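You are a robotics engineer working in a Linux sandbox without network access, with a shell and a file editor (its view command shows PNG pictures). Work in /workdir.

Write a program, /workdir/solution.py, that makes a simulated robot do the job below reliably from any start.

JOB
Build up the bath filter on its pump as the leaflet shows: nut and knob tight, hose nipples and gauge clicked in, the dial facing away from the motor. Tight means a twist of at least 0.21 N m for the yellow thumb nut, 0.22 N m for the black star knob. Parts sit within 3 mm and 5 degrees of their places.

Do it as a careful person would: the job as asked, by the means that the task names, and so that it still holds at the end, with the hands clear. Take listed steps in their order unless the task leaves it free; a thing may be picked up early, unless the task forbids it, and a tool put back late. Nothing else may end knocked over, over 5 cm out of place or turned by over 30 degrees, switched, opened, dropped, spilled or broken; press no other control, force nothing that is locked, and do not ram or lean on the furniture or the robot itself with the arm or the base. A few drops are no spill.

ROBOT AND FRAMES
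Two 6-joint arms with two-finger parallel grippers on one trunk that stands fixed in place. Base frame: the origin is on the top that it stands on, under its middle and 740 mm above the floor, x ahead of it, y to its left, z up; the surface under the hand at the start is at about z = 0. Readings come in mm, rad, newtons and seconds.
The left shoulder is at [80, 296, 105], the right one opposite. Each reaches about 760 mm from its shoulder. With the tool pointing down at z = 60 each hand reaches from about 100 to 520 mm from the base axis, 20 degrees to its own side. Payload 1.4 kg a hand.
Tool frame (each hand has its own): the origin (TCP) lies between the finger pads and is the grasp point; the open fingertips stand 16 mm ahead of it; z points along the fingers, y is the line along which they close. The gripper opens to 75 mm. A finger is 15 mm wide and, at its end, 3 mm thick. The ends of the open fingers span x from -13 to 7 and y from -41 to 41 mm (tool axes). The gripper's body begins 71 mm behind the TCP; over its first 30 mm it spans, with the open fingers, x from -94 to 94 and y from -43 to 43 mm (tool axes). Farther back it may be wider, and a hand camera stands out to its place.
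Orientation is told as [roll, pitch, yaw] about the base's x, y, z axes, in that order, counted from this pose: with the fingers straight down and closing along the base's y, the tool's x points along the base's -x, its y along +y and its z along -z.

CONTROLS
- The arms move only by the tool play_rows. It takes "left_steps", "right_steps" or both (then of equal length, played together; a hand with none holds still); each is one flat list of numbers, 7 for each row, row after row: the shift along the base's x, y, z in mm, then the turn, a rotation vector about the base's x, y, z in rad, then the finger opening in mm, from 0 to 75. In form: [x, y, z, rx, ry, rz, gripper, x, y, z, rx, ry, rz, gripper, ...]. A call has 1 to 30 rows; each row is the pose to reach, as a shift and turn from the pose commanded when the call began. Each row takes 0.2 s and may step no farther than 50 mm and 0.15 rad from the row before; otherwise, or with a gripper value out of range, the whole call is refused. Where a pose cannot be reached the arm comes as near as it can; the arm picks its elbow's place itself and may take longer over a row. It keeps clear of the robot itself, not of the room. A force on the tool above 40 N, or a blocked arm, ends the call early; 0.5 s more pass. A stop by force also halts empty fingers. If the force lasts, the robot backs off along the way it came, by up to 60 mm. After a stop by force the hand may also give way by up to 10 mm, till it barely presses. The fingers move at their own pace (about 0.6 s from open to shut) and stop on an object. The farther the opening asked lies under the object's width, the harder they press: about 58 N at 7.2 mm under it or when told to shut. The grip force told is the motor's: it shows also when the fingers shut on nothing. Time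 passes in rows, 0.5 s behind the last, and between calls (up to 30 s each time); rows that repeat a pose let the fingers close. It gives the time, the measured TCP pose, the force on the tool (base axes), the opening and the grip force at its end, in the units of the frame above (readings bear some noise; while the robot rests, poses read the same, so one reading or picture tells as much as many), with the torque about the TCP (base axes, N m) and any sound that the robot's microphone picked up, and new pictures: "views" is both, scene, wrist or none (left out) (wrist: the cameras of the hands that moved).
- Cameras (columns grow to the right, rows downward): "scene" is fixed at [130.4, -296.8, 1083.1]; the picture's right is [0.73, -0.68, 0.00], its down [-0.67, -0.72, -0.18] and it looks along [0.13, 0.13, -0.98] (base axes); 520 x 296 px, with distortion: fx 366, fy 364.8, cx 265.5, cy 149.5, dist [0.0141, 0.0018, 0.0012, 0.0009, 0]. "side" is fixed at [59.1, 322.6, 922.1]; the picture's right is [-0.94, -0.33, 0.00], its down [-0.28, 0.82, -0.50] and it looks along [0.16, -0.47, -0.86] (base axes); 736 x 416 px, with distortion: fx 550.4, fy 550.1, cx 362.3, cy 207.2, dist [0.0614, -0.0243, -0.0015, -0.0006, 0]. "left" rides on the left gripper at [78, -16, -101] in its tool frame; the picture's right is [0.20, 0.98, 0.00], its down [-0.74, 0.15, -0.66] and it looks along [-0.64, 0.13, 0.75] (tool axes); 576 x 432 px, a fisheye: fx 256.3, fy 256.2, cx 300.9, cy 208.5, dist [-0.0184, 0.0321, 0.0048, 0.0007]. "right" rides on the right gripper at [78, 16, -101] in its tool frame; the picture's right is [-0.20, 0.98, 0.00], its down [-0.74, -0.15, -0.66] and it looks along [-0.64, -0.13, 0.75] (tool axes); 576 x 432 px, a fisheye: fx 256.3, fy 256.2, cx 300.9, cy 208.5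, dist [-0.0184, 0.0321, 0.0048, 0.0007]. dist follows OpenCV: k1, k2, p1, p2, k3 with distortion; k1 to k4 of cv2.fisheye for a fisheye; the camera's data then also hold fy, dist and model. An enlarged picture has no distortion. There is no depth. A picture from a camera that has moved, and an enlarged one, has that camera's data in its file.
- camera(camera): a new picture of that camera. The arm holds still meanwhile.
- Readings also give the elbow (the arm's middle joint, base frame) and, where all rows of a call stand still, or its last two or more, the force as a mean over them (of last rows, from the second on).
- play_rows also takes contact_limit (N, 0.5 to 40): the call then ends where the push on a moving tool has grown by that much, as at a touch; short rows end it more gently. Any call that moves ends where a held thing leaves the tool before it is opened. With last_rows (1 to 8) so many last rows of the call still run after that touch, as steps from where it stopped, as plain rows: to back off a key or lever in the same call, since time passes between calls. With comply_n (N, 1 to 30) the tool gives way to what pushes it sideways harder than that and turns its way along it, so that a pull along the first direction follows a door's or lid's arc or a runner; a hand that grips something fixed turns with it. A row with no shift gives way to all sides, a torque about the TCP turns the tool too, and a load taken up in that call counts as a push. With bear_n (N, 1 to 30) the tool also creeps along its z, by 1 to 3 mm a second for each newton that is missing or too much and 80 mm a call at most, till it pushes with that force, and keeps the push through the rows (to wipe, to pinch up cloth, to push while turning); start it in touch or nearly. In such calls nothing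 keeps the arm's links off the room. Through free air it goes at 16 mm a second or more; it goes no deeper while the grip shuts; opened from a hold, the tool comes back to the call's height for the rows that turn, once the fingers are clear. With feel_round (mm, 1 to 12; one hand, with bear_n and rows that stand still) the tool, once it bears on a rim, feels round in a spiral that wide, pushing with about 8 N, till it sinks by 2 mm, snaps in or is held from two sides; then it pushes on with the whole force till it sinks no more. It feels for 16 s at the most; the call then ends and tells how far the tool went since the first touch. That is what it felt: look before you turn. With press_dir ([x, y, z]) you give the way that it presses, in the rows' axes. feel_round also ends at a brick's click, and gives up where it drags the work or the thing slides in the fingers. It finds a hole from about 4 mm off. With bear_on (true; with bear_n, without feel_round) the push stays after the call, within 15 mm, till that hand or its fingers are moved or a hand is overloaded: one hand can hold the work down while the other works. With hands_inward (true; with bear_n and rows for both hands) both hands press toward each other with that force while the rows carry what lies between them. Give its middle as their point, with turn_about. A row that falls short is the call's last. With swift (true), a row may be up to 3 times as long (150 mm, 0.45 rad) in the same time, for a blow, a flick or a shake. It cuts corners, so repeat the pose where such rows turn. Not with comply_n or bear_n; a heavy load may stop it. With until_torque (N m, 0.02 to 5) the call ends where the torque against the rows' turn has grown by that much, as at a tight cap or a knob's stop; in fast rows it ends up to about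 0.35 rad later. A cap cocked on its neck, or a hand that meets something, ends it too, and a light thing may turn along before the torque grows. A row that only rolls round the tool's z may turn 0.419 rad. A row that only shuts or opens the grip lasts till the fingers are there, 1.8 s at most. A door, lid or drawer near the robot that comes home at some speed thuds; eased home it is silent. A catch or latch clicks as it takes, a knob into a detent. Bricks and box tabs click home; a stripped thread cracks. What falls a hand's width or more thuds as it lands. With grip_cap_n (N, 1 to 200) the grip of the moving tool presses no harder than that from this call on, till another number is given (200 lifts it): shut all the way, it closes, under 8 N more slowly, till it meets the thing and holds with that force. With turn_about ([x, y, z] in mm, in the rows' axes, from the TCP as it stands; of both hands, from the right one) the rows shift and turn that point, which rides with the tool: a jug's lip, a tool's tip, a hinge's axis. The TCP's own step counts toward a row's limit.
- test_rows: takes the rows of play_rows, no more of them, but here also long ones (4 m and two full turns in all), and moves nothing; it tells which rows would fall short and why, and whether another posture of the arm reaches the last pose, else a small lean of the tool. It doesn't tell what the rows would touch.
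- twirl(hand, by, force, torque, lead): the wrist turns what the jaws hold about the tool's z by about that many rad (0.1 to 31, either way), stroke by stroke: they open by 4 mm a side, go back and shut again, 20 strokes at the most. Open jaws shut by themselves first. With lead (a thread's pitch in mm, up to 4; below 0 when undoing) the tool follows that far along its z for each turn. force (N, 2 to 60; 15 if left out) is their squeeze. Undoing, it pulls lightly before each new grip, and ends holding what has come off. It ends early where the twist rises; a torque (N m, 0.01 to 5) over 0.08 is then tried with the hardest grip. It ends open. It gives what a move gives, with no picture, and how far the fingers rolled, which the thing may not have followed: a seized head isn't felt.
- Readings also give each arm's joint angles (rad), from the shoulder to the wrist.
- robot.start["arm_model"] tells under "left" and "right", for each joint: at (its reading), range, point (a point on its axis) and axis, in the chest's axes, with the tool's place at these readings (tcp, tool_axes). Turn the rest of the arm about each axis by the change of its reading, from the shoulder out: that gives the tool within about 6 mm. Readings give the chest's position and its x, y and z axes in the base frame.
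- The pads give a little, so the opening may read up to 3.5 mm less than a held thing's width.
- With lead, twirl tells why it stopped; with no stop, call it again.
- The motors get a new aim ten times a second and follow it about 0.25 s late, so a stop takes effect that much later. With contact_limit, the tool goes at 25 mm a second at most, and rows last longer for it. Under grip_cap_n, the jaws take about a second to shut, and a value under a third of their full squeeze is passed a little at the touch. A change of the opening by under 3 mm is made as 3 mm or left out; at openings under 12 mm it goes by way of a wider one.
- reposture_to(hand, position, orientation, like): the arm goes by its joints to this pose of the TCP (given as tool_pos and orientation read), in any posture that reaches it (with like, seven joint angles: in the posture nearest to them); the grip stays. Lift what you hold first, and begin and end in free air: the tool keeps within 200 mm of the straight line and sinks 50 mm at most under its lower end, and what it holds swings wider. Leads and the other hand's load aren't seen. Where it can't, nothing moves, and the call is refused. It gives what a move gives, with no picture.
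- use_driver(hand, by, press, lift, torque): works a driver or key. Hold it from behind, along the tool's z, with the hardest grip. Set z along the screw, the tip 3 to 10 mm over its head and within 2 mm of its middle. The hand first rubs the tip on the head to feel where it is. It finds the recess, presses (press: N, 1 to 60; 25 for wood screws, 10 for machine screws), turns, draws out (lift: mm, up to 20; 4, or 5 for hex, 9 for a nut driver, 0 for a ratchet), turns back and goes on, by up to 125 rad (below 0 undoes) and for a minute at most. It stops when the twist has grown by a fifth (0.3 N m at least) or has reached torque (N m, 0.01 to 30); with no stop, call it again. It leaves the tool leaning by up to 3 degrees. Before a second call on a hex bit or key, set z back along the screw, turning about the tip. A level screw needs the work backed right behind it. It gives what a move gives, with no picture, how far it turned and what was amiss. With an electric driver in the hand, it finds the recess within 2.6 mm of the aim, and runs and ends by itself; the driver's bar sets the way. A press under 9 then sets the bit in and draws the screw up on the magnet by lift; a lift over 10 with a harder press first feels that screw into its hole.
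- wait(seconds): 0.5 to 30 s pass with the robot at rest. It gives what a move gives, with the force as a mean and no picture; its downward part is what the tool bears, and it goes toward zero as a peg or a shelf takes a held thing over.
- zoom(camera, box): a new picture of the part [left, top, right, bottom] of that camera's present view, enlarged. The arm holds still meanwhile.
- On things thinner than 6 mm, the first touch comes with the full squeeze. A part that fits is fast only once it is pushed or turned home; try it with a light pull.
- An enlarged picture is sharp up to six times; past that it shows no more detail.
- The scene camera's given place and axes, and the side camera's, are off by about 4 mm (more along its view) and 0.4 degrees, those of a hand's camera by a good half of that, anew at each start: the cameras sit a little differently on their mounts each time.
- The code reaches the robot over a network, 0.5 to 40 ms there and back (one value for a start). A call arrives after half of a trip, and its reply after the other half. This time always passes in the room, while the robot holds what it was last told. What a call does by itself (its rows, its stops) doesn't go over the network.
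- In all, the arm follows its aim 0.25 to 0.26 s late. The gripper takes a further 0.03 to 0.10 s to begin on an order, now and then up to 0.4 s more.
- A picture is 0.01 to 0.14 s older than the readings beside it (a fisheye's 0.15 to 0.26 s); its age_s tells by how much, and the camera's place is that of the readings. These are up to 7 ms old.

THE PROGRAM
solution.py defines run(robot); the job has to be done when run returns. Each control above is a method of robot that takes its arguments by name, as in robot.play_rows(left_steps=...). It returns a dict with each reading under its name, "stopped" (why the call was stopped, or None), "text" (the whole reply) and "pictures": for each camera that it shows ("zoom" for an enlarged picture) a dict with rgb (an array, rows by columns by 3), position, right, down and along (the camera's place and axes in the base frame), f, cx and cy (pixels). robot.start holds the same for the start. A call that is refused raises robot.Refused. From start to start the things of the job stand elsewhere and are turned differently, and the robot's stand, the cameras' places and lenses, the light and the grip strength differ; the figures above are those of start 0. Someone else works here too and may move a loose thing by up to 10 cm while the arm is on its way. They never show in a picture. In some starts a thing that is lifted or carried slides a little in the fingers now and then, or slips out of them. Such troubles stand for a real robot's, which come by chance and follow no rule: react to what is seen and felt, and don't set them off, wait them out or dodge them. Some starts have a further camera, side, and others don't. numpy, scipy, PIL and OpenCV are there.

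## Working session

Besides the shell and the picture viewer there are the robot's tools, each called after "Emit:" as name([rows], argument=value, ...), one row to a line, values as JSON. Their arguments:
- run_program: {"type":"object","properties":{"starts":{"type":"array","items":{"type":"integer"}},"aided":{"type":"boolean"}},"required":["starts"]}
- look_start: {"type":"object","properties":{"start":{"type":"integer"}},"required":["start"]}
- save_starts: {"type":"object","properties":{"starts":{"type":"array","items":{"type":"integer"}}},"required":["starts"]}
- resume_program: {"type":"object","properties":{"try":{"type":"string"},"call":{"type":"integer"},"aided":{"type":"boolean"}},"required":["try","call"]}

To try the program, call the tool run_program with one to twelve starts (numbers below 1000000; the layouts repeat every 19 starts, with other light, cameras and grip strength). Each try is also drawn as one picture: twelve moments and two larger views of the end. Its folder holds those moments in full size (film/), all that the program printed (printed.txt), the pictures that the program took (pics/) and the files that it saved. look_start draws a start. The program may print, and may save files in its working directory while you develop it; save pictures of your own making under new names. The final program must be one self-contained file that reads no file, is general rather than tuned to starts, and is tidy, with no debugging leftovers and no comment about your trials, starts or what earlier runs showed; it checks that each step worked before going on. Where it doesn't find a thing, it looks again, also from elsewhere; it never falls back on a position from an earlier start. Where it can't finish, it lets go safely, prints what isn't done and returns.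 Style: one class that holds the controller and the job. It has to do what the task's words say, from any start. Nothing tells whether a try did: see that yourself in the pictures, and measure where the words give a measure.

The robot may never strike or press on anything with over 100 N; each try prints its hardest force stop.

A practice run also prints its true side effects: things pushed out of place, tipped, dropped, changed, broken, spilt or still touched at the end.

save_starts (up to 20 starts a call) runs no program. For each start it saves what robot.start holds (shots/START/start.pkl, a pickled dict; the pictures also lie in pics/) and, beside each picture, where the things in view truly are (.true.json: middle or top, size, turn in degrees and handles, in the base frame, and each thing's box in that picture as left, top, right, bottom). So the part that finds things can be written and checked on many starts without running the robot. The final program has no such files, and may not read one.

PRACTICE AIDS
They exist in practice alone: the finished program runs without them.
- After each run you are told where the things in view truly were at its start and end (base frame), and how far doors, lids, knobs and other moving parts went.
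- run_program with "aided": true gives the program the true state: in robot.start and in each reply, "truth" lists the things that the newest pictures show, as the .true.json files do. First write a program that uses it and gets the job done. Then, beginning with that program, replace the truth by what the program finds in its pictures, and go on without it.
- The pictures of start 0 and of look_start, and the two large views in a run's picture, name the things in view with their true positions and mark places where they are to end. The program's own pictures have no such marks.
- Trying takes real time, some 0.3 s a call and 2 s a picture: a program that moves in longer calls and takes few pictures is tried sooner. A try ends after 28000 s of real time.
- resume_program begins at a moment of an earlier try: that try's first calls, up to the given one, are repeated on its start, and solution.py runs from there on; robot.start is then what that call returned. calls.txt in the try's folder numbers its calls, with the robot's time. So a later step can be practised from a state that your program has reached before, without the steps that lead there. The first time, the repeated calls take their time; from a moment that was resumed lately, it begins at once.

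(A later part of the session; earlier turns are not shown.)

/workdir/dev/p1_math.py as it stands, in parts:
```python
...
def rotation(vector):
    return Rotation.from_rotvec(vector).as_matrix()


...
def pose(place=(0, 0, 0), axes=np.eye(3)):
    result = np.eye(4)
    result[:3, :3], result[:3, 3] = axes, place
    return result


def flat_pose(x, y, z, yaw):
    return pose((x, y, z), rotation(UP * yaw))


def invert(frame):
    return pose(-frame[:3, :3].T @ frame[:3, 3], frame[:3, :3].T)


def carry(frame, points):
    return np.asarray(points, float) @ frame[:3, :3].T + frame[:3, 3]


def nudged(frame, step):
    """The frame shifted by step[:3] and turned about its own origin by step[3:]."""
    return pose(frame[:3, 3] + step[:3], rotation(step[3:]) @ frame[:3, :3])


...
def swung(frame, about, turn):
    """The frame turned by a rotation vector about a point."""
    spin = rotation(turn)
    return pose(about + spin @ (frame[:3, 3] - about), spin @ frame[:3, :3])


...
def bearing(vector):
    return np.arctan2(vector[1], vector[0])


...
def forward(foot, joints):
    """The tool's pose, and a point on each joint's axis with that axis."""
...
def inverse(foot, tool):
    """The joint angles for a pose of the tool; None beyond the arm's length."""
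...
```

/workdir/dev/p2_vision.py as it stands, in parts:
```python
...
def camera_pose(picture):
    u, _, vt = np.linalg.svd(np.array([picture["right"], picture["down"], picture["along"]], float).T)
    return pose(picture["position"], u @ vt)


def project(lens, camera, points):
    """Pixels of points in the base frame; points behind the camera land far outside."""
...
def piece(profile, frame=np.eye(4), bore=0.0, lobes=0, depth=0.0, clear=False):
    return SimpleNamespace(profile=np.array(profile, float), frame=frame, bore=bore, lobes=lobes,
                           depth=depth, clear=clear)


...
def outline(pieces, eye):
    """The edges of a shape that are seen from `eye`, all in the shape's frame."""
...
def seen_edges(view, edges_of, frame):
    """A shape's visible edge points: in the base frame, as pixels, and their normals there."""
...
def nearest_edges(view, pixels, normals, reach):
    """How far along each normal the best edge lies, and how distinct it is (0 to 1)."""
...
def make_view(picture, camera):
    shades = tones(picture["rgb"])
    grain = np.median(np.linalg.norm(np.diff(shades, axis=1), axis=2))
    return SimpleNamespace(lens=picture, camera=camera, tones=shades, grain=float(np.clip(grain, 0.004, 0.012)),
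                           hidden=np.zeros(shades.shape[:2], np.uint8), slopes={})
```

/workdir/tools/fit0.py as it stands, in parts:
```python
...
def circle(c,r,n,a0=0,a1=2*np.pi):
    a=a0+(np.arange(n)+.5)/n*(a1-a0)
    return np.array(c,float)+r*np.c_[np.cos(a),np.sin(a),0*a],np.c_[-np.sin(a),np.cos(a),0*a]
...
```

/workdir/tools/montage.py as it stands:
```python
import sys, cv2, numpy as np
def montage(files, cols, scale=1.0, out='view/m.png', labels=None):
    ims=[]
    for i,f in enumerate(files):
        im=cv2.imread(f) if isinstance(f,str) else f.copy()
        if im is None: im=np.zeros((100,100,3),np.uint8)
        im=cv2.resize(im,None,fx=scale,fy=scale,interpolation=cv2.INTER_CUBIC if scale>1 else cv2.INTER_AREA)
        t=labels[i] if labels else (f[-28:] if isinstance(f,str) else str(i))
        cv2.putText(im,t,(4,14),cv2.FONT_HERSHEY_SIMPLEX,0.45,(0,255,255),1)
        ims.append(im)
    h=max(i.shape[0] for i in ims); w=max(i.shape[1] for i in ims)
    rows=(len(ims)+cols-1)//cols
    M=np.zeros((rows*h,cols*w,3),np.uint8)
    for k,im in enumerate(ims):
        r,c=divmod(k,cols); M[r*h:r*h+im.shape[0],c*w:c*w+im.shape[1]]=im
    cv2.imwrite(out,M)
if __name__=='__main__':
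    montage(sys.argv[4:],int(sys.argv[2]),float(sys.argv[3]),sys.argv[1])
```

View /workdir/view/m.png

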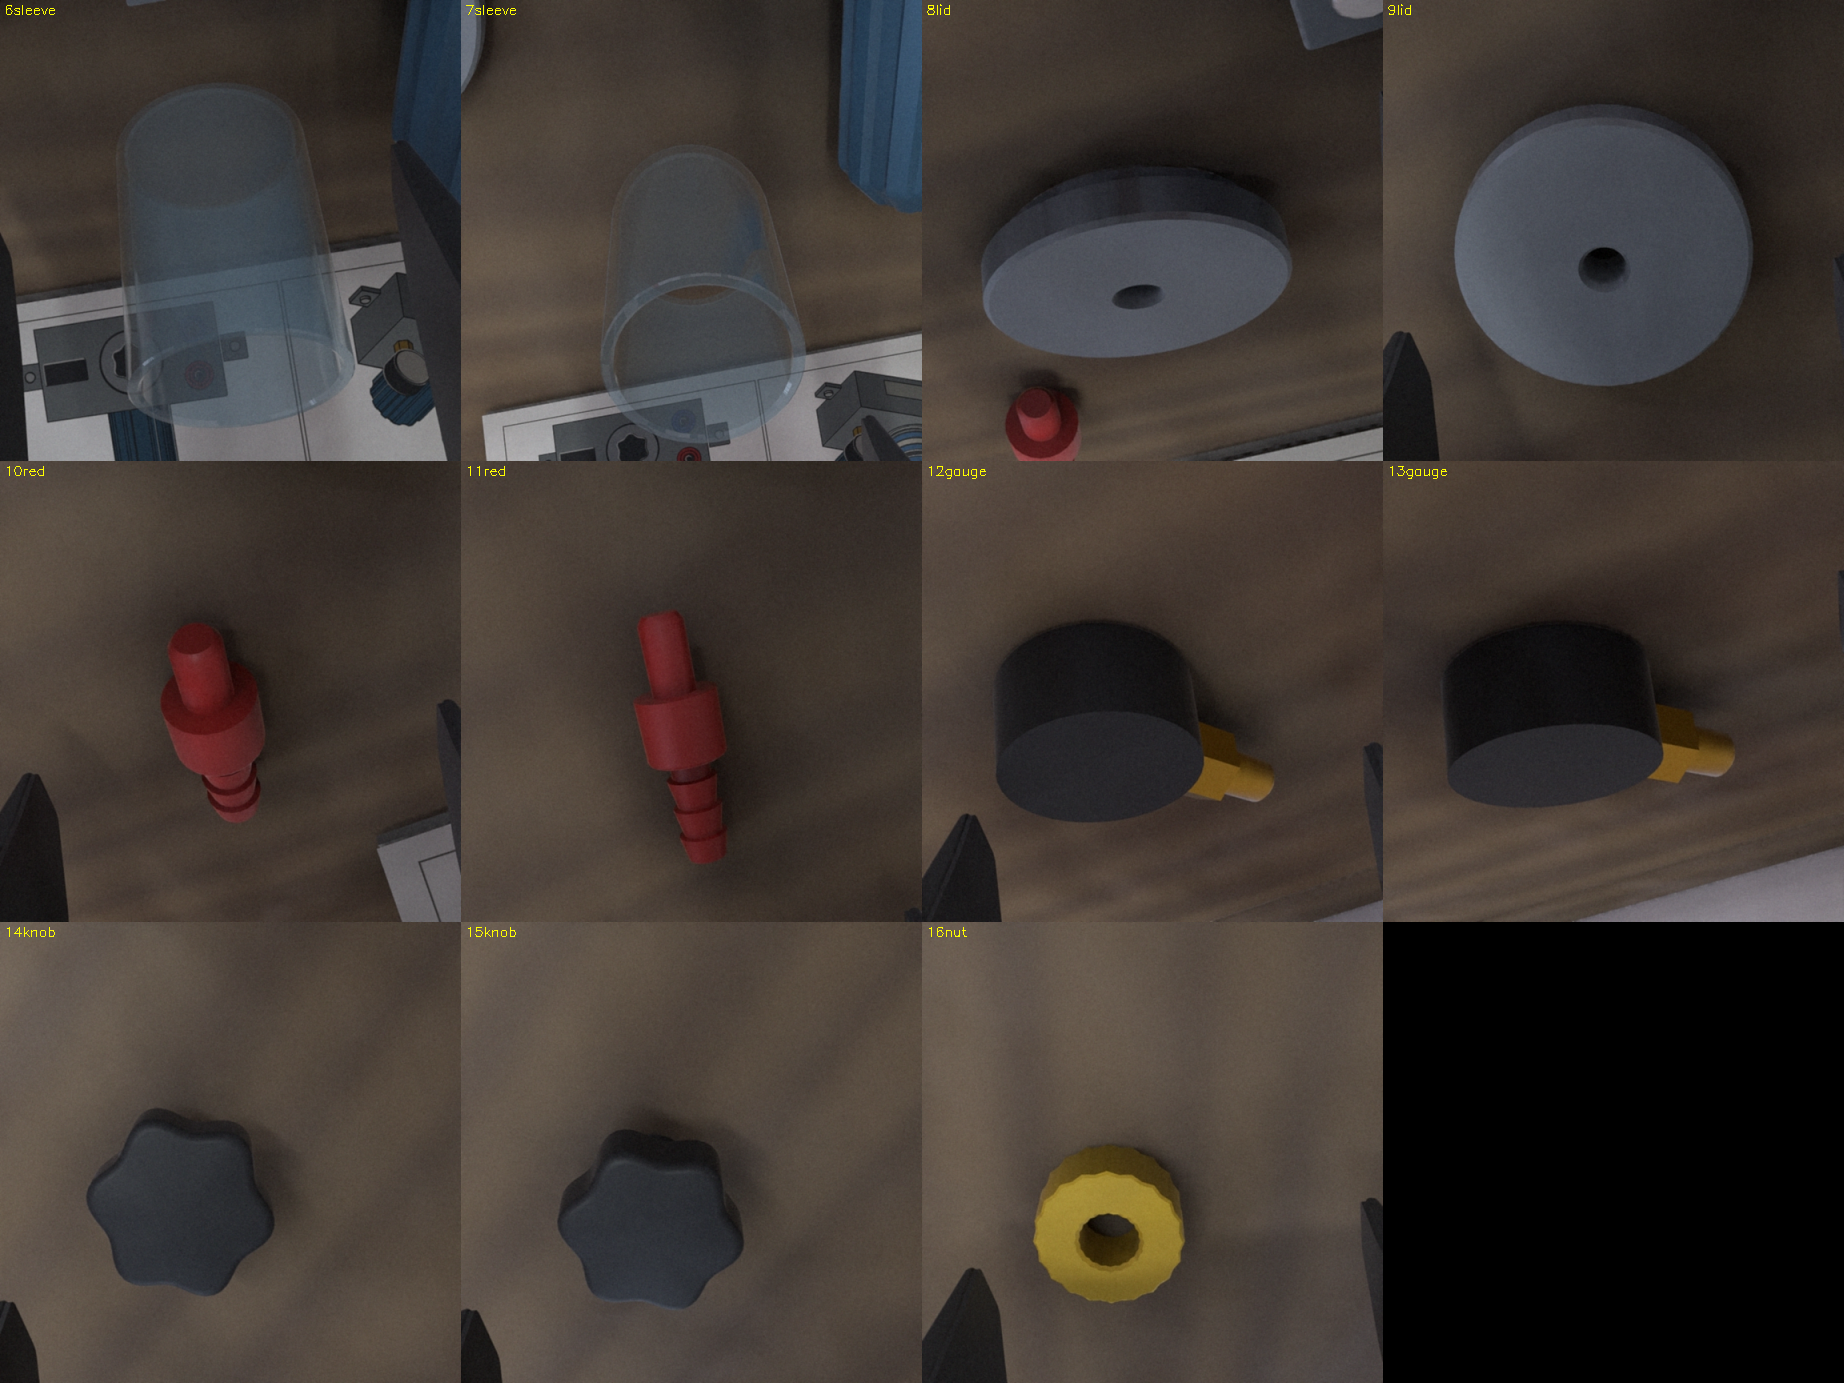

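```bash
cd /workdir && cat tools/fit0.py && ls runs/005_start12/pics runs/004_start17/pics runs/002_start0/pics | head -80; cat runs/007_start12/calls.txt | head -20
```

```text
import numpy as np, cv2
from vis0 import *
def feat(rgb,sig=0.8):
    a=cv2.GaussianBlur(rgb.astype(np.float32),(0,0),sig)
    l=a.mean(2); return np.dstack([l,1.5*(a[...,0]-a[...,2]),1.5*(a[...,1]-0.5*(a[...,0]+a[...,2]))])
def circle(c,r,n,a0=0,a1=2*np.pi):
    a=a0+(np.arange(n)+.5)/n*(a1-a0)
    return np.array(c,float)+r*np.c_[np.cos(a),np.sin(a),0*a],np.c_[-np.sin(a),np.cos(a),0*a]
def seg(a,b,n):
    a=np.array(a,float);b=np.array(b,float);t=(np.arange(n)[:,None]+.5)/n
    return a+t*(b-a),np.tile((b-a)/np.linalg.norm(b-a),(n,1))
def search(F,uv,nrm,r):
    s=np.arange(-r-2,r+2.01,max(.5,r/15)); tg=np.c_[-nrm[:,1],nrm[:,0]]
    pr=0
    for k in(-1.5,0,1.5):
        q=(uv[:,None]+s[None,:,None]*nrm[:,None]+k*tg[:,None]).astype(np.float32)
        pr=pr+cv2.remap(F,q[...,0],q[...,1],cv2.INTER_LINEAR,borderMode=cv2.BORDER_REPLICATE)/3
    g=np.linalg.norm(np.gradient(pr,s,axis=1),axis=2)
    sc=g*np.exp(-.5*(s/(r+.5))**2); sc[:,[0,-1]]=0
    pk=(g>=np.roll(g,1,1))&(g>=np.roll(g,-1,1)); sc*=pk
    i=np.clip(sc.argmax(1),1,len(s)-2); k=np.arange(len(uv)); a,b,c=g[k,i-1],g[k,i],g[k,i+1]
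    off=s[i]+np.clip(.5*(a-c)/np.minimum(a-2*b+c,-1e-6),-1,1)*(s[1]-s[0])
    H,W=F.shape[:2]; ok=(uv[:,0]>3)&(uv[:,0]<W-4)&(uv[:,1]>3)&(uv[:,1]<H-4)
    return off,b*ok
def bundle(resf,g,D,it=6,c=.5,prior=None):
    """resf(i,g,d)->residuals; Gauss-Newton with Cauchy weights"""
    g=g.copy(); D=D.copy(); ng=len(g); nd=D.shape[1]; N=ng+D.size
    for _ in range(it):
        H=np.zeros((N,N)); b=np.zeros(N); al=[]
        for i in range(len(D)):
            x=np.r_[g,D[i]]; r=resf(i,g,D[i]); al.append(r)
            J=np.array([(resf(i,(x+1e-4*e)[:ng],(x+1e-4*e)[ng:])-r)/1e-4 for e in np.eye(len(x))]).T
            w=1/(1+(r/c)**2); ix=np.r_[:ng,ng+nd*i:ng+nd*i+nd]
            H[np.ix_(ix,ix)]+=J.T@(w[:,None]*J); b[ix]+=J.T@(w*r)
        if prior:
            r=prior(g); J=np.array([(prior(g+1e-4*e)-r)/1e-4 for e in np.eye(ng)]).T
            H[:ng,:ng]+=J.T@J; b[:ng]+=J.T@r
        dx=-np.linalg.solve(H+1e-4*np.eye(N),b); g+=dx[:ng]; D+=dx[ng:].reshape(D.shape)
    return g,D,np.median(np.abs(np.concatenate(al)))
def pose(pic,d): c,R=campose(pic); return c+d[:3],rot(d[3:])@R
def corr(pic,F,ps,P,T,r):
    uv=proj(pic,P,ps); t=proj(pic,P+.1*T,ps)-uv; t/=np.linalg.norm(t,axis=1)[:,None]; n=np.c_[t[:,1],-t[:,0]]
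    off,st=search(F,uv,n,r); return uv+off[:,None]*n,n,np.minimum(st/3,1)
runs/002_start0/pics:
000_left.json
000_left.png
000_right.json
000_right.png
000_scene.json
000_scene.png
000_side.json
000_side.png
001_zoom.json
001_zoom.png
002_zoom.json
002_zoom.png
003_zoom.json
003_zoom.png
004_zoom.json
004_zoom.png
005_zoom.json
005_zoom.png
006_zoom.json
006_zoom.png
007_zoom.json
007_zoom.png
008_zoom.json
008_zoom.png
009_zoom.json
009_zoom.png
010_zoom.json
010_zoom.png
011_zoom.json
011_zoom.png
012_zoom.json
012_zoom.png

runs/004_start17/pics:
000_left.json
000_left.png
000_right.json
000_right.png
000_scene.json
000_scene.png
000_side.json
000_side.png
001_zoom.json
001_zoom.png
002_zoom.json
002_zoom.png
003_zoom.json
003_zoom.png
004_zoom.json
004_zoom.png
005_zoom.json
005_zoom.png

runs/005_start12/pics:
000_left.json
000_left.png
000_right.json
000_right.png
000_scene.json
000_scene.png
000_side.json
000_side.png
006_right.json
006_right.png
007_zoom.json
007_zoom.png
013_right.json
013_right.png
014_zoom.json
014_zoom.png
020_right.json
020_right.png
021_zoom.json
021_zoom.png
026_right.json
026_right.png
027_zoom.json
027_zoom.png
033_right.json
1 1.4 s play_rows
2 3.5 s play_rows
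3 6.2 s play_rows
4 7.0 s play_rows
5 7.7 s play_rows
6 7.7 s zoom
7 7.7 s zoom
8 10.6 s play_rows
9 12.8 s play_rows
10 14.3 s play_rows
11 14.3 s zoom
12 16.0 s play_rows
13 16.1 s zoom
14 17.8 s play_rows
15 17.8 s zoom
16 19.6 s play_rows
17 19.6 s zoom
18 20.7 s play_rows
19 21.4 s play_rows
20 22.1 s play_rows
```

```bash
cd /workdir && cat > dev/p3_shapes.py <<'EOF'


# The parts, each upright as it is fitted, with its foot at the origin

ACROSS = pose((0, 10, 46), rotation([np.pi / 2, 0, 0]))
SHAPES = {
    "disc": [piece([(0, 23), (8, 23)], bore=6.5)],
    "nut": [piece([(0, 15), (14, 15)], bore=6.2)],
    "sleeve": [piece([(0, 29.3), (80, 29.3)], bore=26.3, clear=True)],
    "lid": [piece([(0, 25.5), (4, 25.5)], bore=4.5), piece([(4, 29.5), (13, 29.5), (14, 28.5)], bore=4.5)],
    "knob": [piece([(0, 9), (16, 9)]), piece([(16, 16), (29, 16)], lobes=6, depth=1.3)],
    "nipple": [piece([(0, 4), (1.5, 5), (16, 5)]), piece([(16, 9.5), (30, 9.5)]),
               piece([(30, 4.3), (34, 4.3)]), piece([(34, 5.5), (40, 4.3)]), piece([(40, 5.5), (47, 4.3)]),
               piece([(47, 5.5), (54, 4.0)])],
    "gauge": [piece([(0, 4), (1.5, 5), (16, 5)]), piece([(16, 7.5), (28, 7.5)]),
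              piece([(0, 20), (20, 20)], ACROSS)],
}
EOF
cat > tools/lib.py <<'EOF'
import glob, os
_src=''.join(open(f).read() for f in sorted(glob.glob('/workdir/dev/p*.py')))
exec(compile(_src,'/workdir/dev/all.py','exec'))
open('/workdir/dev/all.py','w').write(_src)
np.set_printoptions(precision=2,suppress=True,linewidth=200)
def overlay(pic,camera,items,gain=1.6,scale=1,view=None):
    im=np.clip(pic['rgb'][:,:,::-1]*gain,0,255).astype(np.uint8).copy()
    im=cv2.resize(im,None,fx=scale,fy=scale,interpolation=cv2.INTER_CUBIC)
    v=view or make_view(pic,camera)
    for edges_of,frame,col in items:
        _,px,_=seen_edges(v,edges_of,frame)
        for p in px: cv2.circle(im,tuple(int(round(x)) for x in ((p+.5)*scale-.5)*8),8,col,-1,cv2.LINE_AA,3)
    return im
EOF
cat > /tmp/m1.py <<'EOF'
import sys,pickle; sys.path.insert(0,'/workdir/tools')
from lib import *
from montage import montage
import time
L=pickle.load(open('/workdir/runs/007_start12/log.pkl','rb'))
cal=np.r_[np.radians([-0.8,0,0.4,1.4,-1.43,-0.3])]
foot=np.array([60,-300,0.])
def cam(r):
    p=r['pictures']['zoom']; T=pose(r['right_tool_pos'],Rotation.from_euler('xyz',r['right_orientation']).as_matrix()@np.diag([-1,1,-1.]))
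    q=inverse(foot,T); T2=forward(foot,q+cal)[0]
    M=invert(T)@camera_pose(p); M[:3,3]+=[1.4,0,-3]
    return T2@M
lying=lambda x,y,z,yaw,h: flat_pose(x,y,z,yaw)@pose((0,0,0),rotation([0,np.pi/2,0]))@pose((0,0,-h))
G={'sleeve':('sleeve',flat_pose(422,-277,0,0)),'lid':('lid',flat_pose(340,-349,0,0)),'red':('nipple',lying(416,-401,9.5,-23*DEG,27)),
 'gauge':('gauge',lying(527,-516,10,-114*DEG,33)@flat_pose(0,0,0,np.pi/2)),'knob':('knob',flat_pose(162,-394,0,-65*DEG)),'nut':('nut',flat_pose(100,-484,0,0))}
ims=[]
for t,r in L[6:]:
    p=r['pictures']['zoom']; C=cam(r); v=make_view(p,C)
    k,g=G[t]; e=lambda eye:outline(SHAPES[k],eye)
    t0=time.time()
    f=fit(v,e,g,np.diag([5,5,2,.02,.02,.2])**2,search=12)
    print(t,f.step[:3],np.degrees(f.step[3:]),'sup %.2f n %d sur %.1f  %.2fs'%(f.support,f.count,f.surprise,time.time()-t0),v.grain)
    ims.append(overlay(p,C,[(e,f.pose,(0,255,0))]))
montage(ims,4,0.8,'/workdir/view/m.png')
EOF
python3 /tmp/m1.py
```

```text
sleeve [-2.15 -0.59 -1.62] [-0.07  0.5  -2.12] sup 0.32 n 368 sur 1.0  0.65s 0.011772998608648777
sleeve [-4.64 -1.29 -1.12] [-0.31 -0.04  4.81] sup 0.44 n 368 sur 1.2  0.09s 0.010614093393087387
lid [-2.66 -2.55 -1.58] [ 0.    0.87 -2.08] sup 0.49 n 216 sur 1.3  0.11s 0.011414662003517151
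lid [-7.77 -0.37 -0.78] [ 0.95  1.31 -0.93] sup 0.57 n 240 sur 2.1  0.15s 0.011454284191131592
red [-2.63 -2.88 -0.6 ] [ 0.98  2.27 -0.36] sup 0.48 n 223 sur 2.3  0.27s 0.011784261092543602
red [-7.17 -3.73 -3.79] [-0.89 -2.4   2.38] sup 0.45 n 280 sur 3.4  0.16s 0.011490361765027046
gauge [-10.72   1.41  -6.34] [0.16 1.37 4.48] sup 0.29 n 193 sur 4.0  0.20s 0.011575791984796524
gauge [-9.12 -0.23 -4.78] [-1.55 -0.7   4.13] sup 0.40 n 195 sur 3.4  0.24s 0.011497876606881618
knob [-8.48  2.09  1.56] [-0.62  1.16  1.27] sup 0.32 n 66 sur 2.2  0.08s 0.00935499556362629
knob [-11.72  -2.68  -0.8 ] [ 0.15  2.34 -3.15] sup 0.34 n 77 sur 3.2  0.09s 0.009430527687072754
nut [-10.08  -1.86   0.87] [-2.14  0.69 -0.95] sup 0.54 n 124 sur 2.9  0.09s 0.009211154654622078
```

View /workdir/view/m.png

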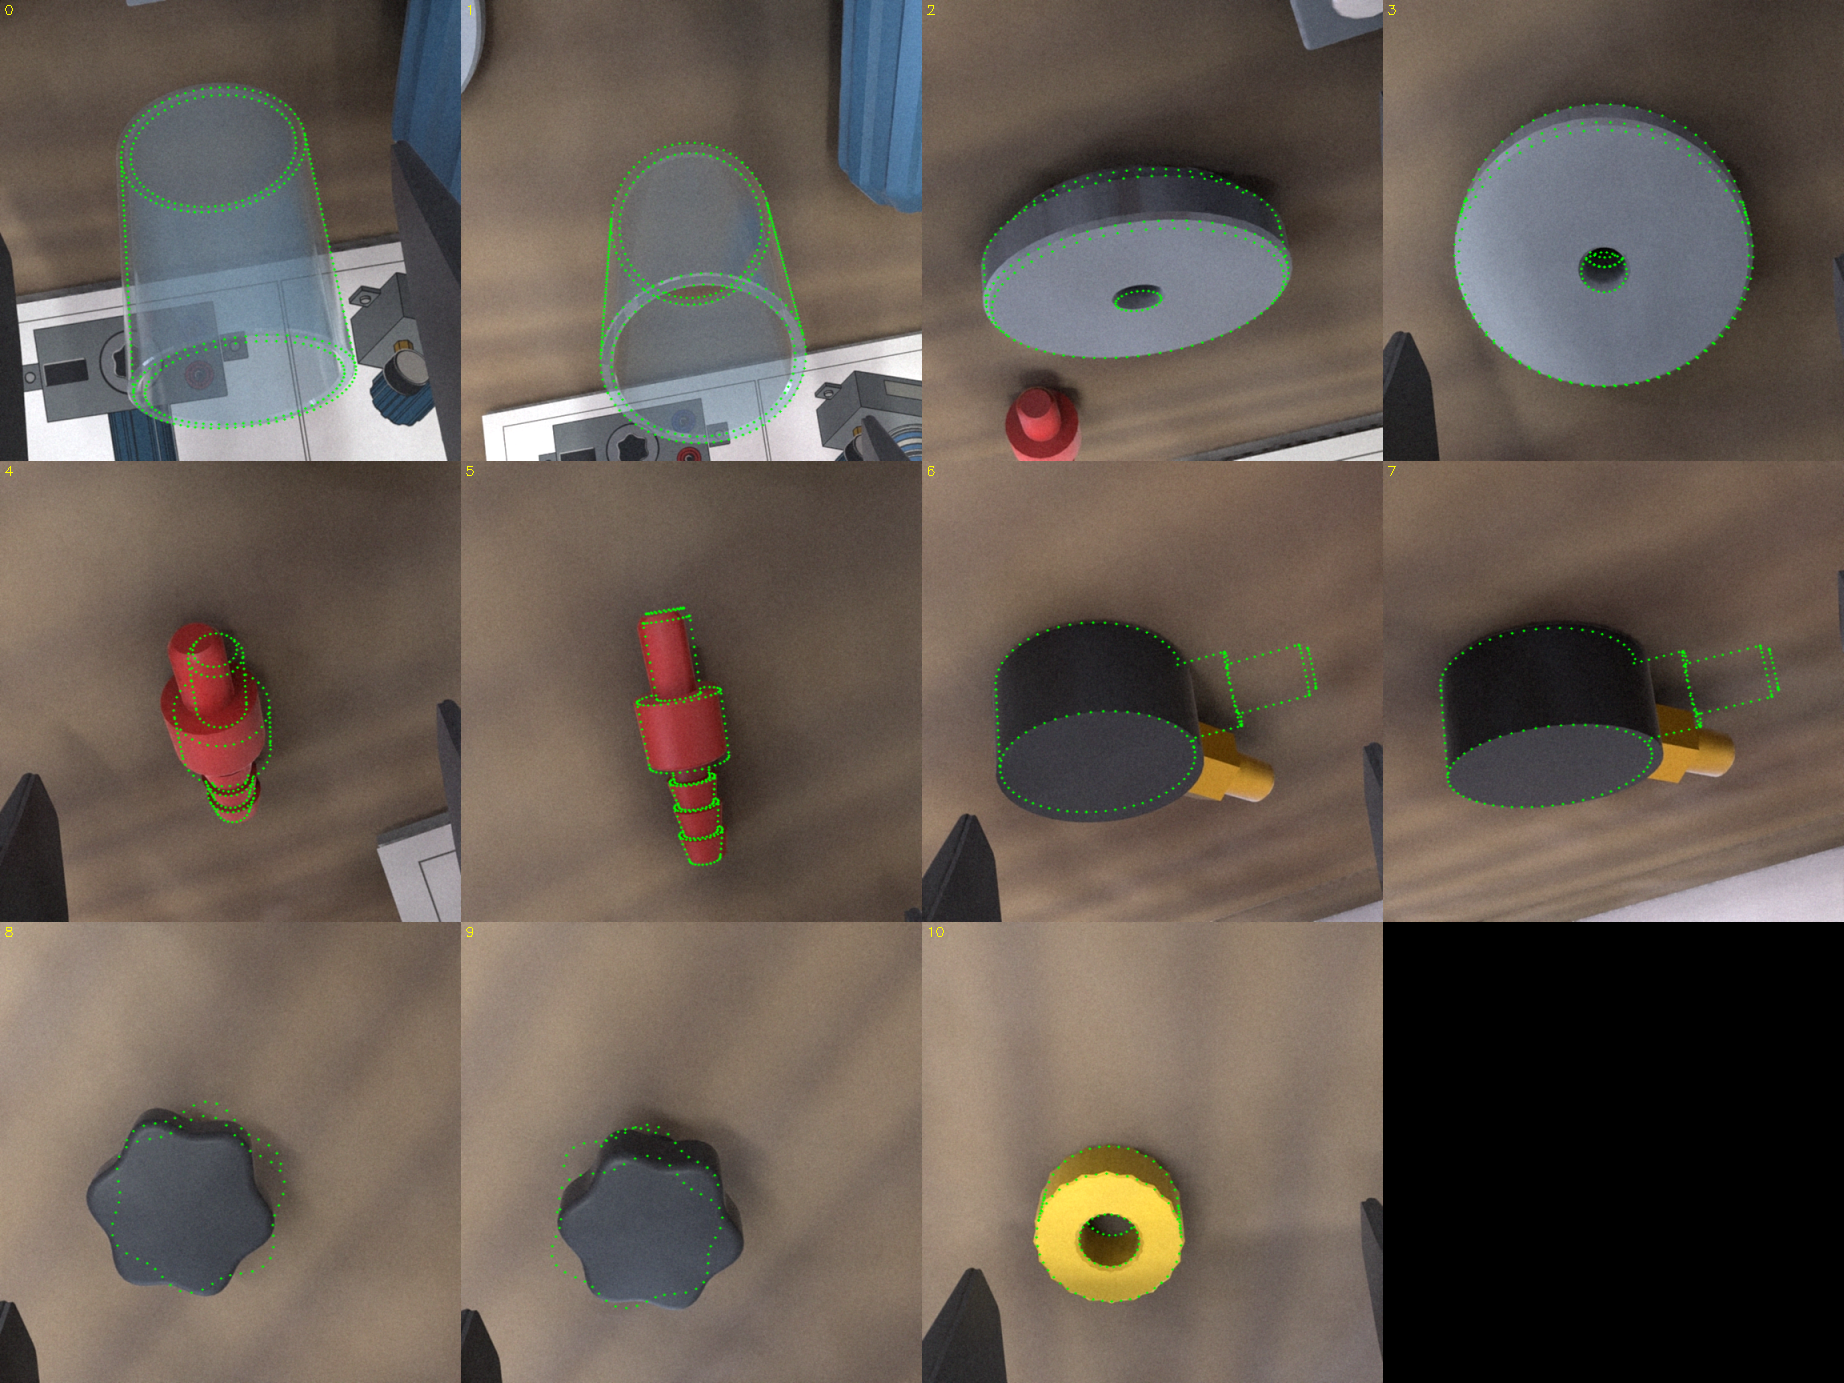

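```bash
cd /workdir && cat > tools/shapefit.py <<'EOF'
from lib import *
from scipy.optimize import least_squares
def refine(make,x0,views,poses,free=None,rounds=(2.0,1.2,0.8,0.5),spread=np.array([5,5,3,.02,.02,.3]),sig=1.0):
    """joint fit of shape parameters and poses; distance from found edge points to the model outline"""
    from scipy.spatial import cKDTree
    x0=np.array(x0,float); x=x0.copy(); n=len(x); steps=np.zeros((len(views),6))
    for reach in rounds:
        obs=[]
        for v,g,s in zip(views,poses,steps):
            P=nudged(g,s); sc=v.lens['f']/np.linalg.norm(P[:3,3]-v.camera[:3,3])
            pts,px,nr=seen_edges(v,lambda e:outline(make(x),e),P)
            off,d=nearest_edges(v,px,nr,max(2,reach*sc))
            obs.append((px,px+off[:,None]*nr,nr,d,carry(invert(P),pts)))
        # parameter sensitivities through nearest model points
        sens=[]
        for (v,g,s,o) in zip(views,poses,steps,obs):
            P=nudged(g,s); eye=carry(invert(P),v.camera[:3,3]); S=[]
            for k in range(n):
                y=x.copy(); y[k]+=0.01; E=outline(make(y),eye)
                dist,i=cKDTree(E[:,:3]).query(o[4]); d=(E[i,:3]-o[4])/0.01; d[dist>0.05]=0; S.append(d)
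            sens.append(np.array(S))
        def res(z):
            out=[]
            for j,(v,g,o,S) in enumerate(zip(views,poses,obs,sens)):
                st=z[n+6*j:n+6*j+6]; loc=o[4]+np.tensordot(z[:n]-x,S,1)
                px=project(v.lens,v.camera,carry(nudged(g,st),loc))
                out+= [((px-o[1])*o[2]).sum(1)*np.sqrt(o[3]), st/spread*.3]
            return np.concatenate(out+[(z[:n]-x0)/sig*.3])
        r=least_squares(res,np.r_[x,steps.ravel()],loss='cauchy',f_scale=max(.5,reach))
        x=r.x[:n]; steps=r.x[n:].reshape(-1,6)
    return x,[nudged(g,s) for g,s in zip(poses,steps)]
EOF
cat > /tmp/m2.py <<'EOF'
exec(open('/tmp/m1.py').read().split('ims=[]')[0])
from shapefit import refine
def gauge(x): return [piece([(0,x[0]-1),(1.5,x[0]),(x[1],x[0])]),piece([(x[1],x[2]),(28,x[2])]),piece([(0,20),(x[3],20)],pose((0,x[4],x[5]),rotation([np.pi/2,0,0])))]
M={'sleeve':(lambda x:[piece([(0,x[0]),(80,x[0])],bore=x[1],clear=True)],[29.5,26.3]),
'lid':(lambda x:[piece([(0,x[0]),(x[1],x[0])],bore=x[2]),piece([(x[1],29.4),(x[3],29.4),(x[5],x[4])],bore=x[2])],[25.5,4,4.5,13,28.5,14.5]),
'red':(lambda x:[piece([(0,x[0]),(x[1],x[2]),(x[3],x[2])]),piece([(x[3],x[4]),(x[5],x[4])]),piece([(x[5],x[6]),(x[7],x[6])]),piece([(x[7],x[8]),(x[9],x[6])]),piece([(x[9],x[8]),(x[10],x[6])]),piece([(x[10],x[8]),(54,x[6])])],[4,1.5,5,16,9.5,30,4.3,34,5.5,40.6,47.3]),
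'gauge':(gauge,[5,16,7.5,20,10,46]),
'knob':(lambda x:[piece([(0,9),(x[0],9)]),piece([(x[0],x[1]),(29,x[1])],lobes=6,depth=x[2])],[16,16,1.3]),
'nut':(lambda x:[piece([(0,15),(x[0],15)],bore=x[1])],[14,6.2])}
ims=[]
for t,(make,x0) in M.items():
    V=[];P=[]
    for tt,r in L[6:]:
        if tt!=t: continue
        p=r['pictures']['zoom']; C=cam(r); v=make_view(p,C); k,g=G[t]; e=lambda eye:outline(make(x0),eye)
        c=np.r_[(g@[0,0,{'red':27,'gauge':46}.get(t,0),1])[:2],0]
        turns={'red':np.arange(-15,16,7),'gauge':np.arange(-50,50,8),'knob':np.arange(0,60,10)}.get(t,[0])
        f=max((fit(v,e,swung(g,c,UP*a*DEG),np.diag([5,5,3,.02,.02,.1])**2,search=14) for a in turns),key=lambda f:f.support)
        V.append(v);P.append(f.pose)
    x,P=refine(make,x0,V,P)
    print(t,x,[np.degrees(bearing(p[:3,2])) for p in P])
    for v,p in zip(V,P): ims.append(overlay(v.lens,v.camera,[(lambda eye:outline(make(x),eye),p,(0,255,0))]))
montage(ims,4,0.8,'/workdir/view/m.png')
EOF
time python3 /tmp/m2.py
```

```text
sleeve [33.57 30.27] [np.float64(24.4496619597226), np.float64(15.2310651835701)]
lid [24.98  4.27  4.23 10.99 29.39 11.02] [np.float64(-63.20326250818021), np.float64(42.95669751510545)]
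red [ 3.71  0.1   5.15 15.3   9.76 29.44  6.07 33.96  6.16 41.06 48.17] [np.float64(-18.717851545550154), np.float64(-18.194287479872486)]
gauge [ 4.97 16.34  7.56 19.87 10.5  45.22] [np.float64(-74.68467842668188), np.float64(-66.46713582293748)]
knob [16.88 17.78  1.58] [np.float64(11.994116552578683), np.float64(-22.11974141659877)]
nut [11.45  5.96] [np.float64(-33.374073760402425)]
real	0m30.630s
user	0m24.012s
sys	0m14.133s
```

View /workdir/view/m.png

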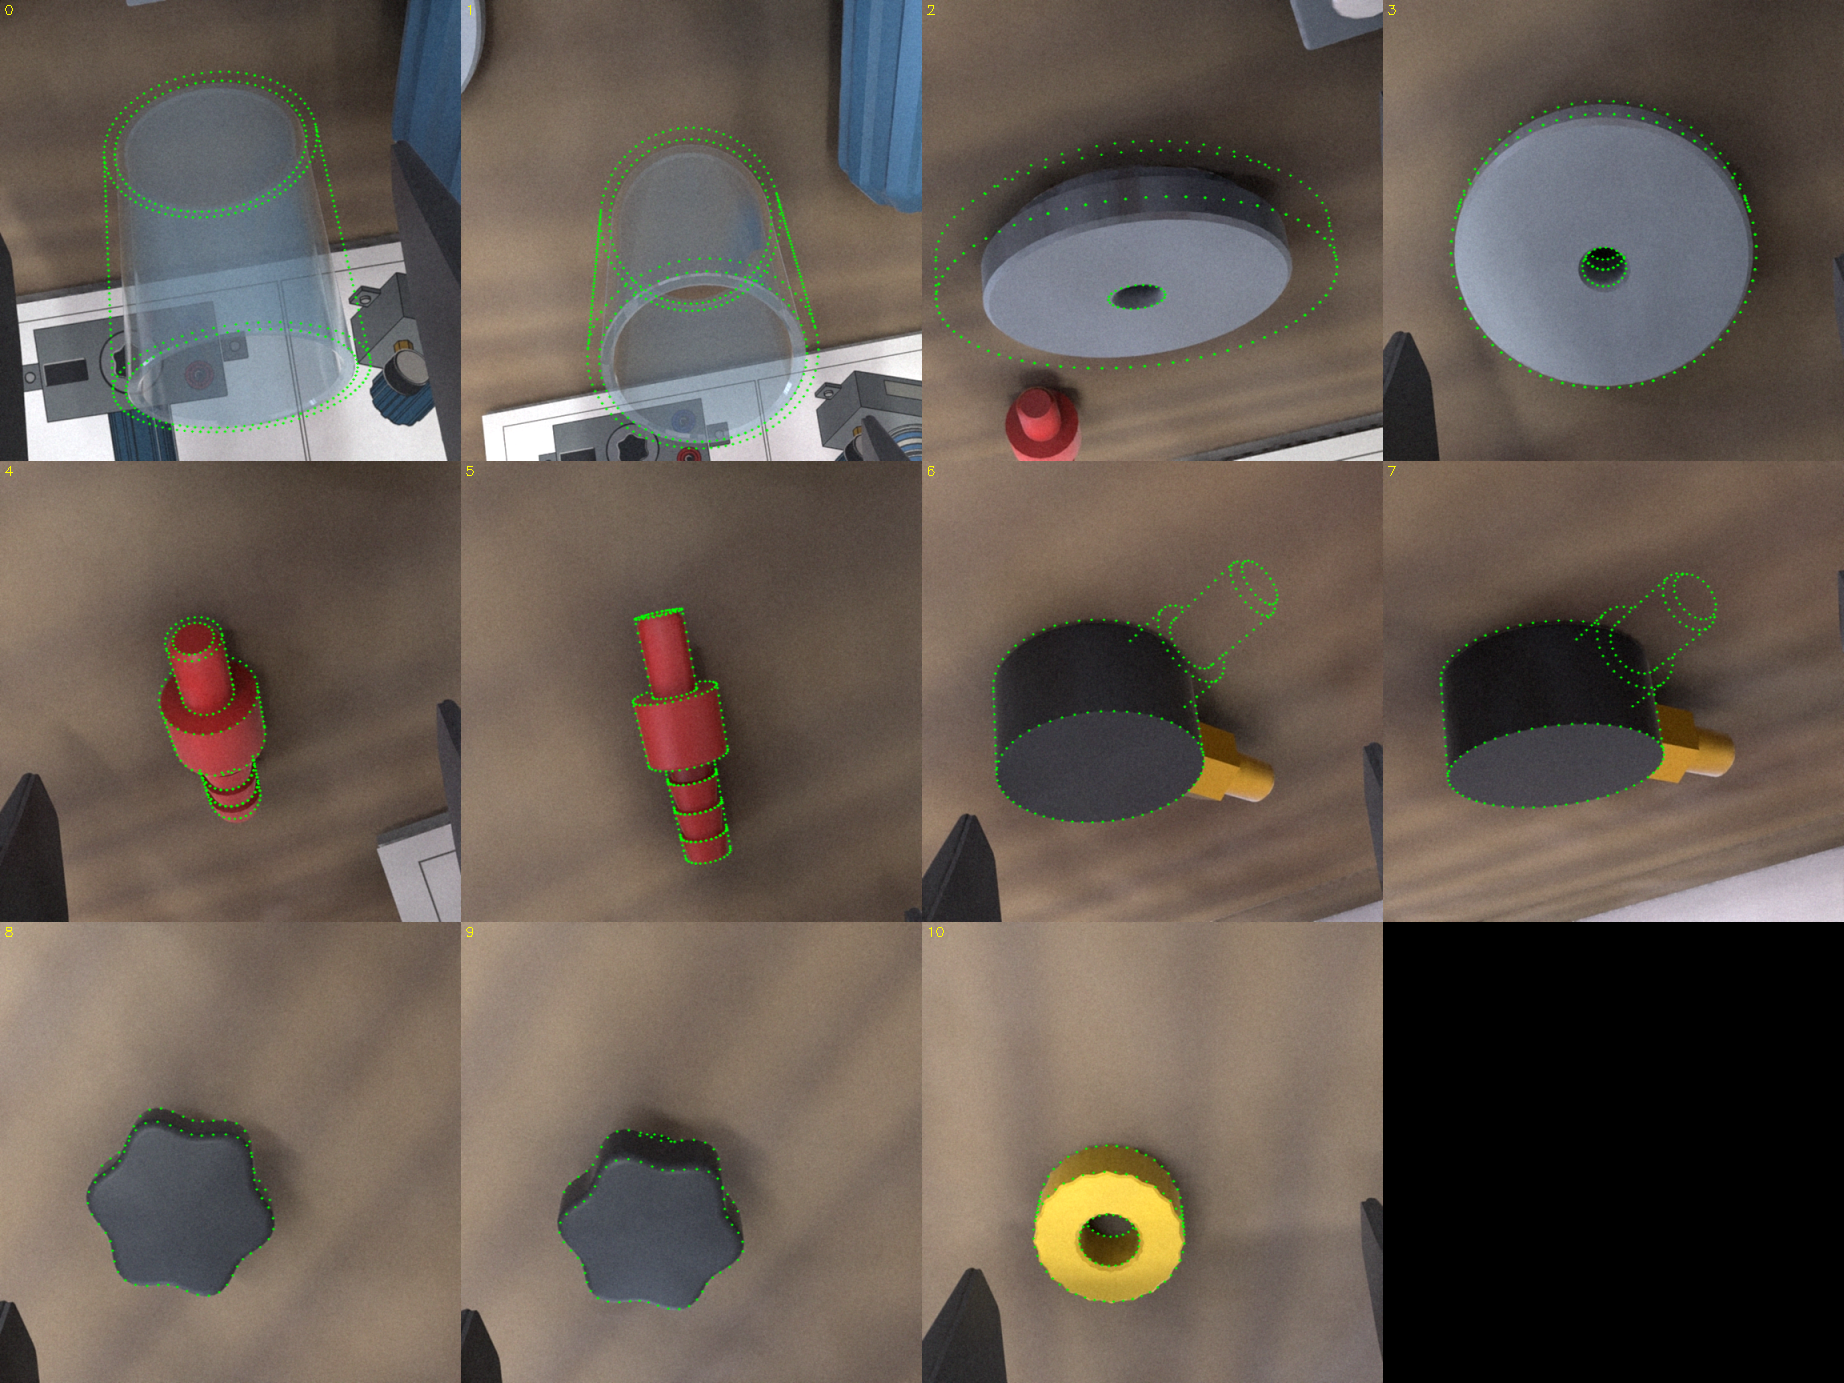

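```bash
cd /workdir && python3 - <<'EOF'
s=open('tools/shapefit.py').read()
s=s.replace("from scipy.optimize","import lib\n_ring=lib.ring\nlib.ring=lambda c,r,n,*a:_ring(c,r,60,*a)\n_line=lib.line\nlib.line=lambda a,b,n:_line(a,b,8)\nfrom scipy.optimize")
open('tools/shapefit.py','w').write(s)
s=open('/tmp/m1.py').read().replace('-114*DEG','-162*DEG'); open('/tmp/m1.py','w').write(s)
s=open('/tmp/m2.py').read().replace("np.arange(-50,50,8)","np.arange(-10,11,5)").replace("[25.5,4,4.5,13,28.5,14.5]","[25.5,4,4.5,13,28.5,14]").replace("[4,1.5,5,16,9.5,30,4.3,34,5.5,40.6,47.3]","[3.8,1.5,5,16,9.6,30,4.5,34,6,41,48]").replace("[16,16,1.3]","[17,17.5,1.5]")
open('/tmp/m2.py','w').write(s)
EOF
export OMP_NUM_THREADS=1 OPENBLAS_NUM_THREADS=1; time python3 /tmp/m2.py
```

```text
sleeve [29.69 27.1 ] [np.float64(97.79048637647827), np.float64(144.82795940864642)]
lid [26.31  3.9   4.55 10.57 28.57 11.37] [np.float64(139.54821337455888), np.float64(3.1393512054610495)]
red [ 3.73  1.43  5.12 15.31  9.81 29.35  6.16 33.94  6.19 41.04 48.15] [np.float64(-18.62268524551238), np.float64(-18.17480703911314)]
gauge [ 4.91 15.51  7.7  19.81 10.33 46.95] [np.float64(-163.3031573104579), np.float64(-163.52686571078783)]
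knob [17.91 17.5   1.54] [np.float64(79.0919398918753), np.float64(2.9327482493680908)]
nut [11.46  5.98] [np.float64(-47.77051728071317)]
real	0m19.490s
user	0m18.933s
sys	0m0.827s
```

View /workdir/view/m.png

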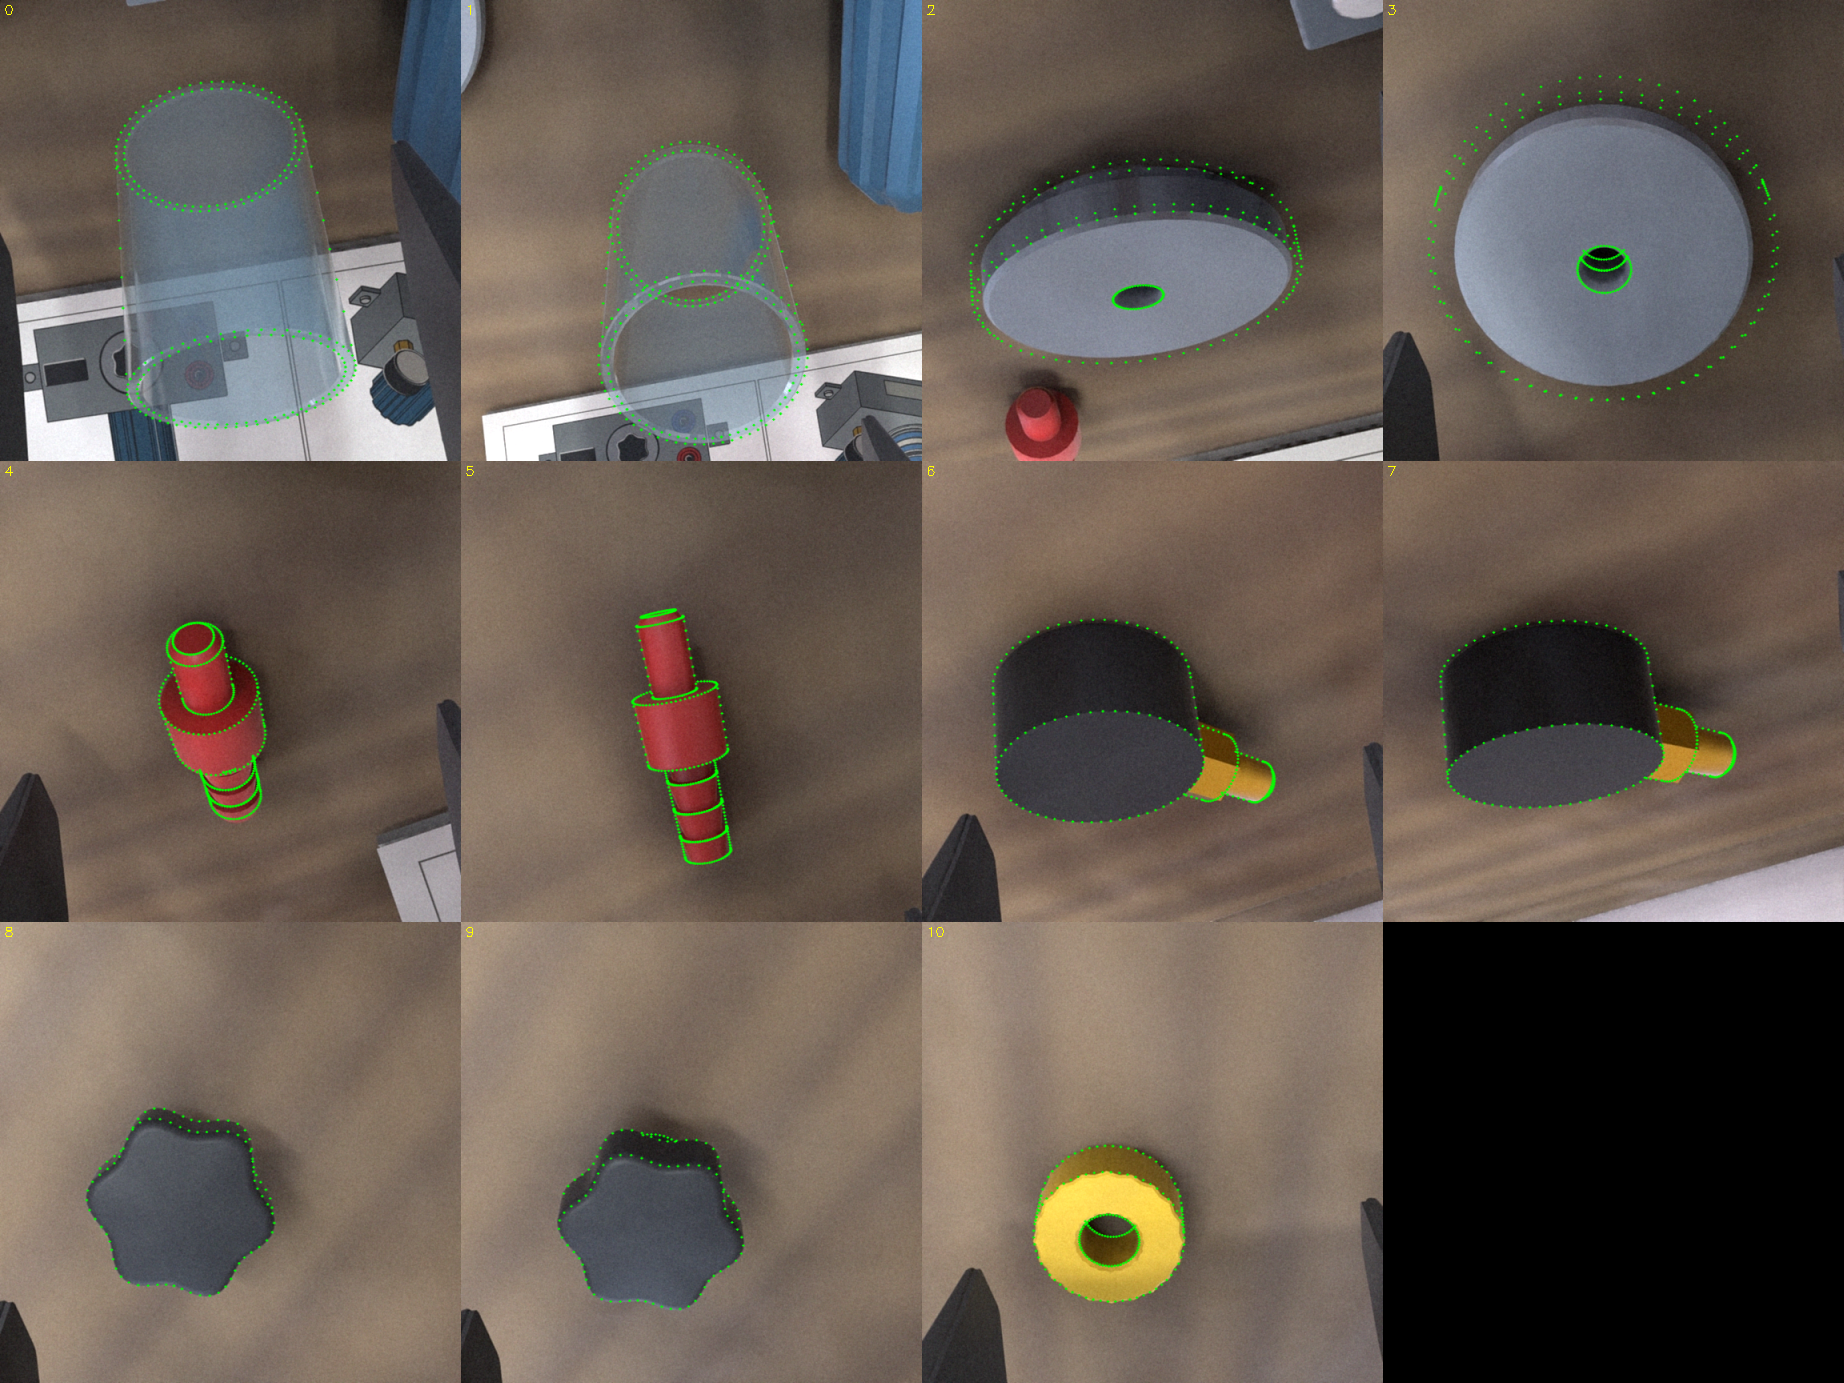

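```bash
cd /workdir && ls runs/007_start12/film runs/006_start12/film | head -40; python3 - <<'EOF'
import sys,pickle; sys.path.insert(0,'tools')
from montage import montage
L=pickle.load(open('runs/007_start12/log.pkl','rb'))
import numpy as np
ims=[np.clip(list(r['pictures'].values())[0]['rgb'][:,:,::-1]*1.8,0,255).astype(np.uint8).copy() for t,r in L[:6]]
montage(ims,3,1.0,'view/m.png')
EOF
```

```text
runs/006_start12/film:
00_0s.png
01_6s.png
02_12s.png
03_23s.png
04_28s.png
05_34s.png
06_39s.png
07_44s.png
08_50s.png
09_61s.png
10_67s.png
11_70s.png

runs/007_start12/film:
00_0s.png
01_6s.png
02_13s.png
03_18s.png
04_23s.png
05_28s.png
06_34s.png
07_41s.png
08_47s.png
09_53s.png
10_58s.png
11_59s.png
```

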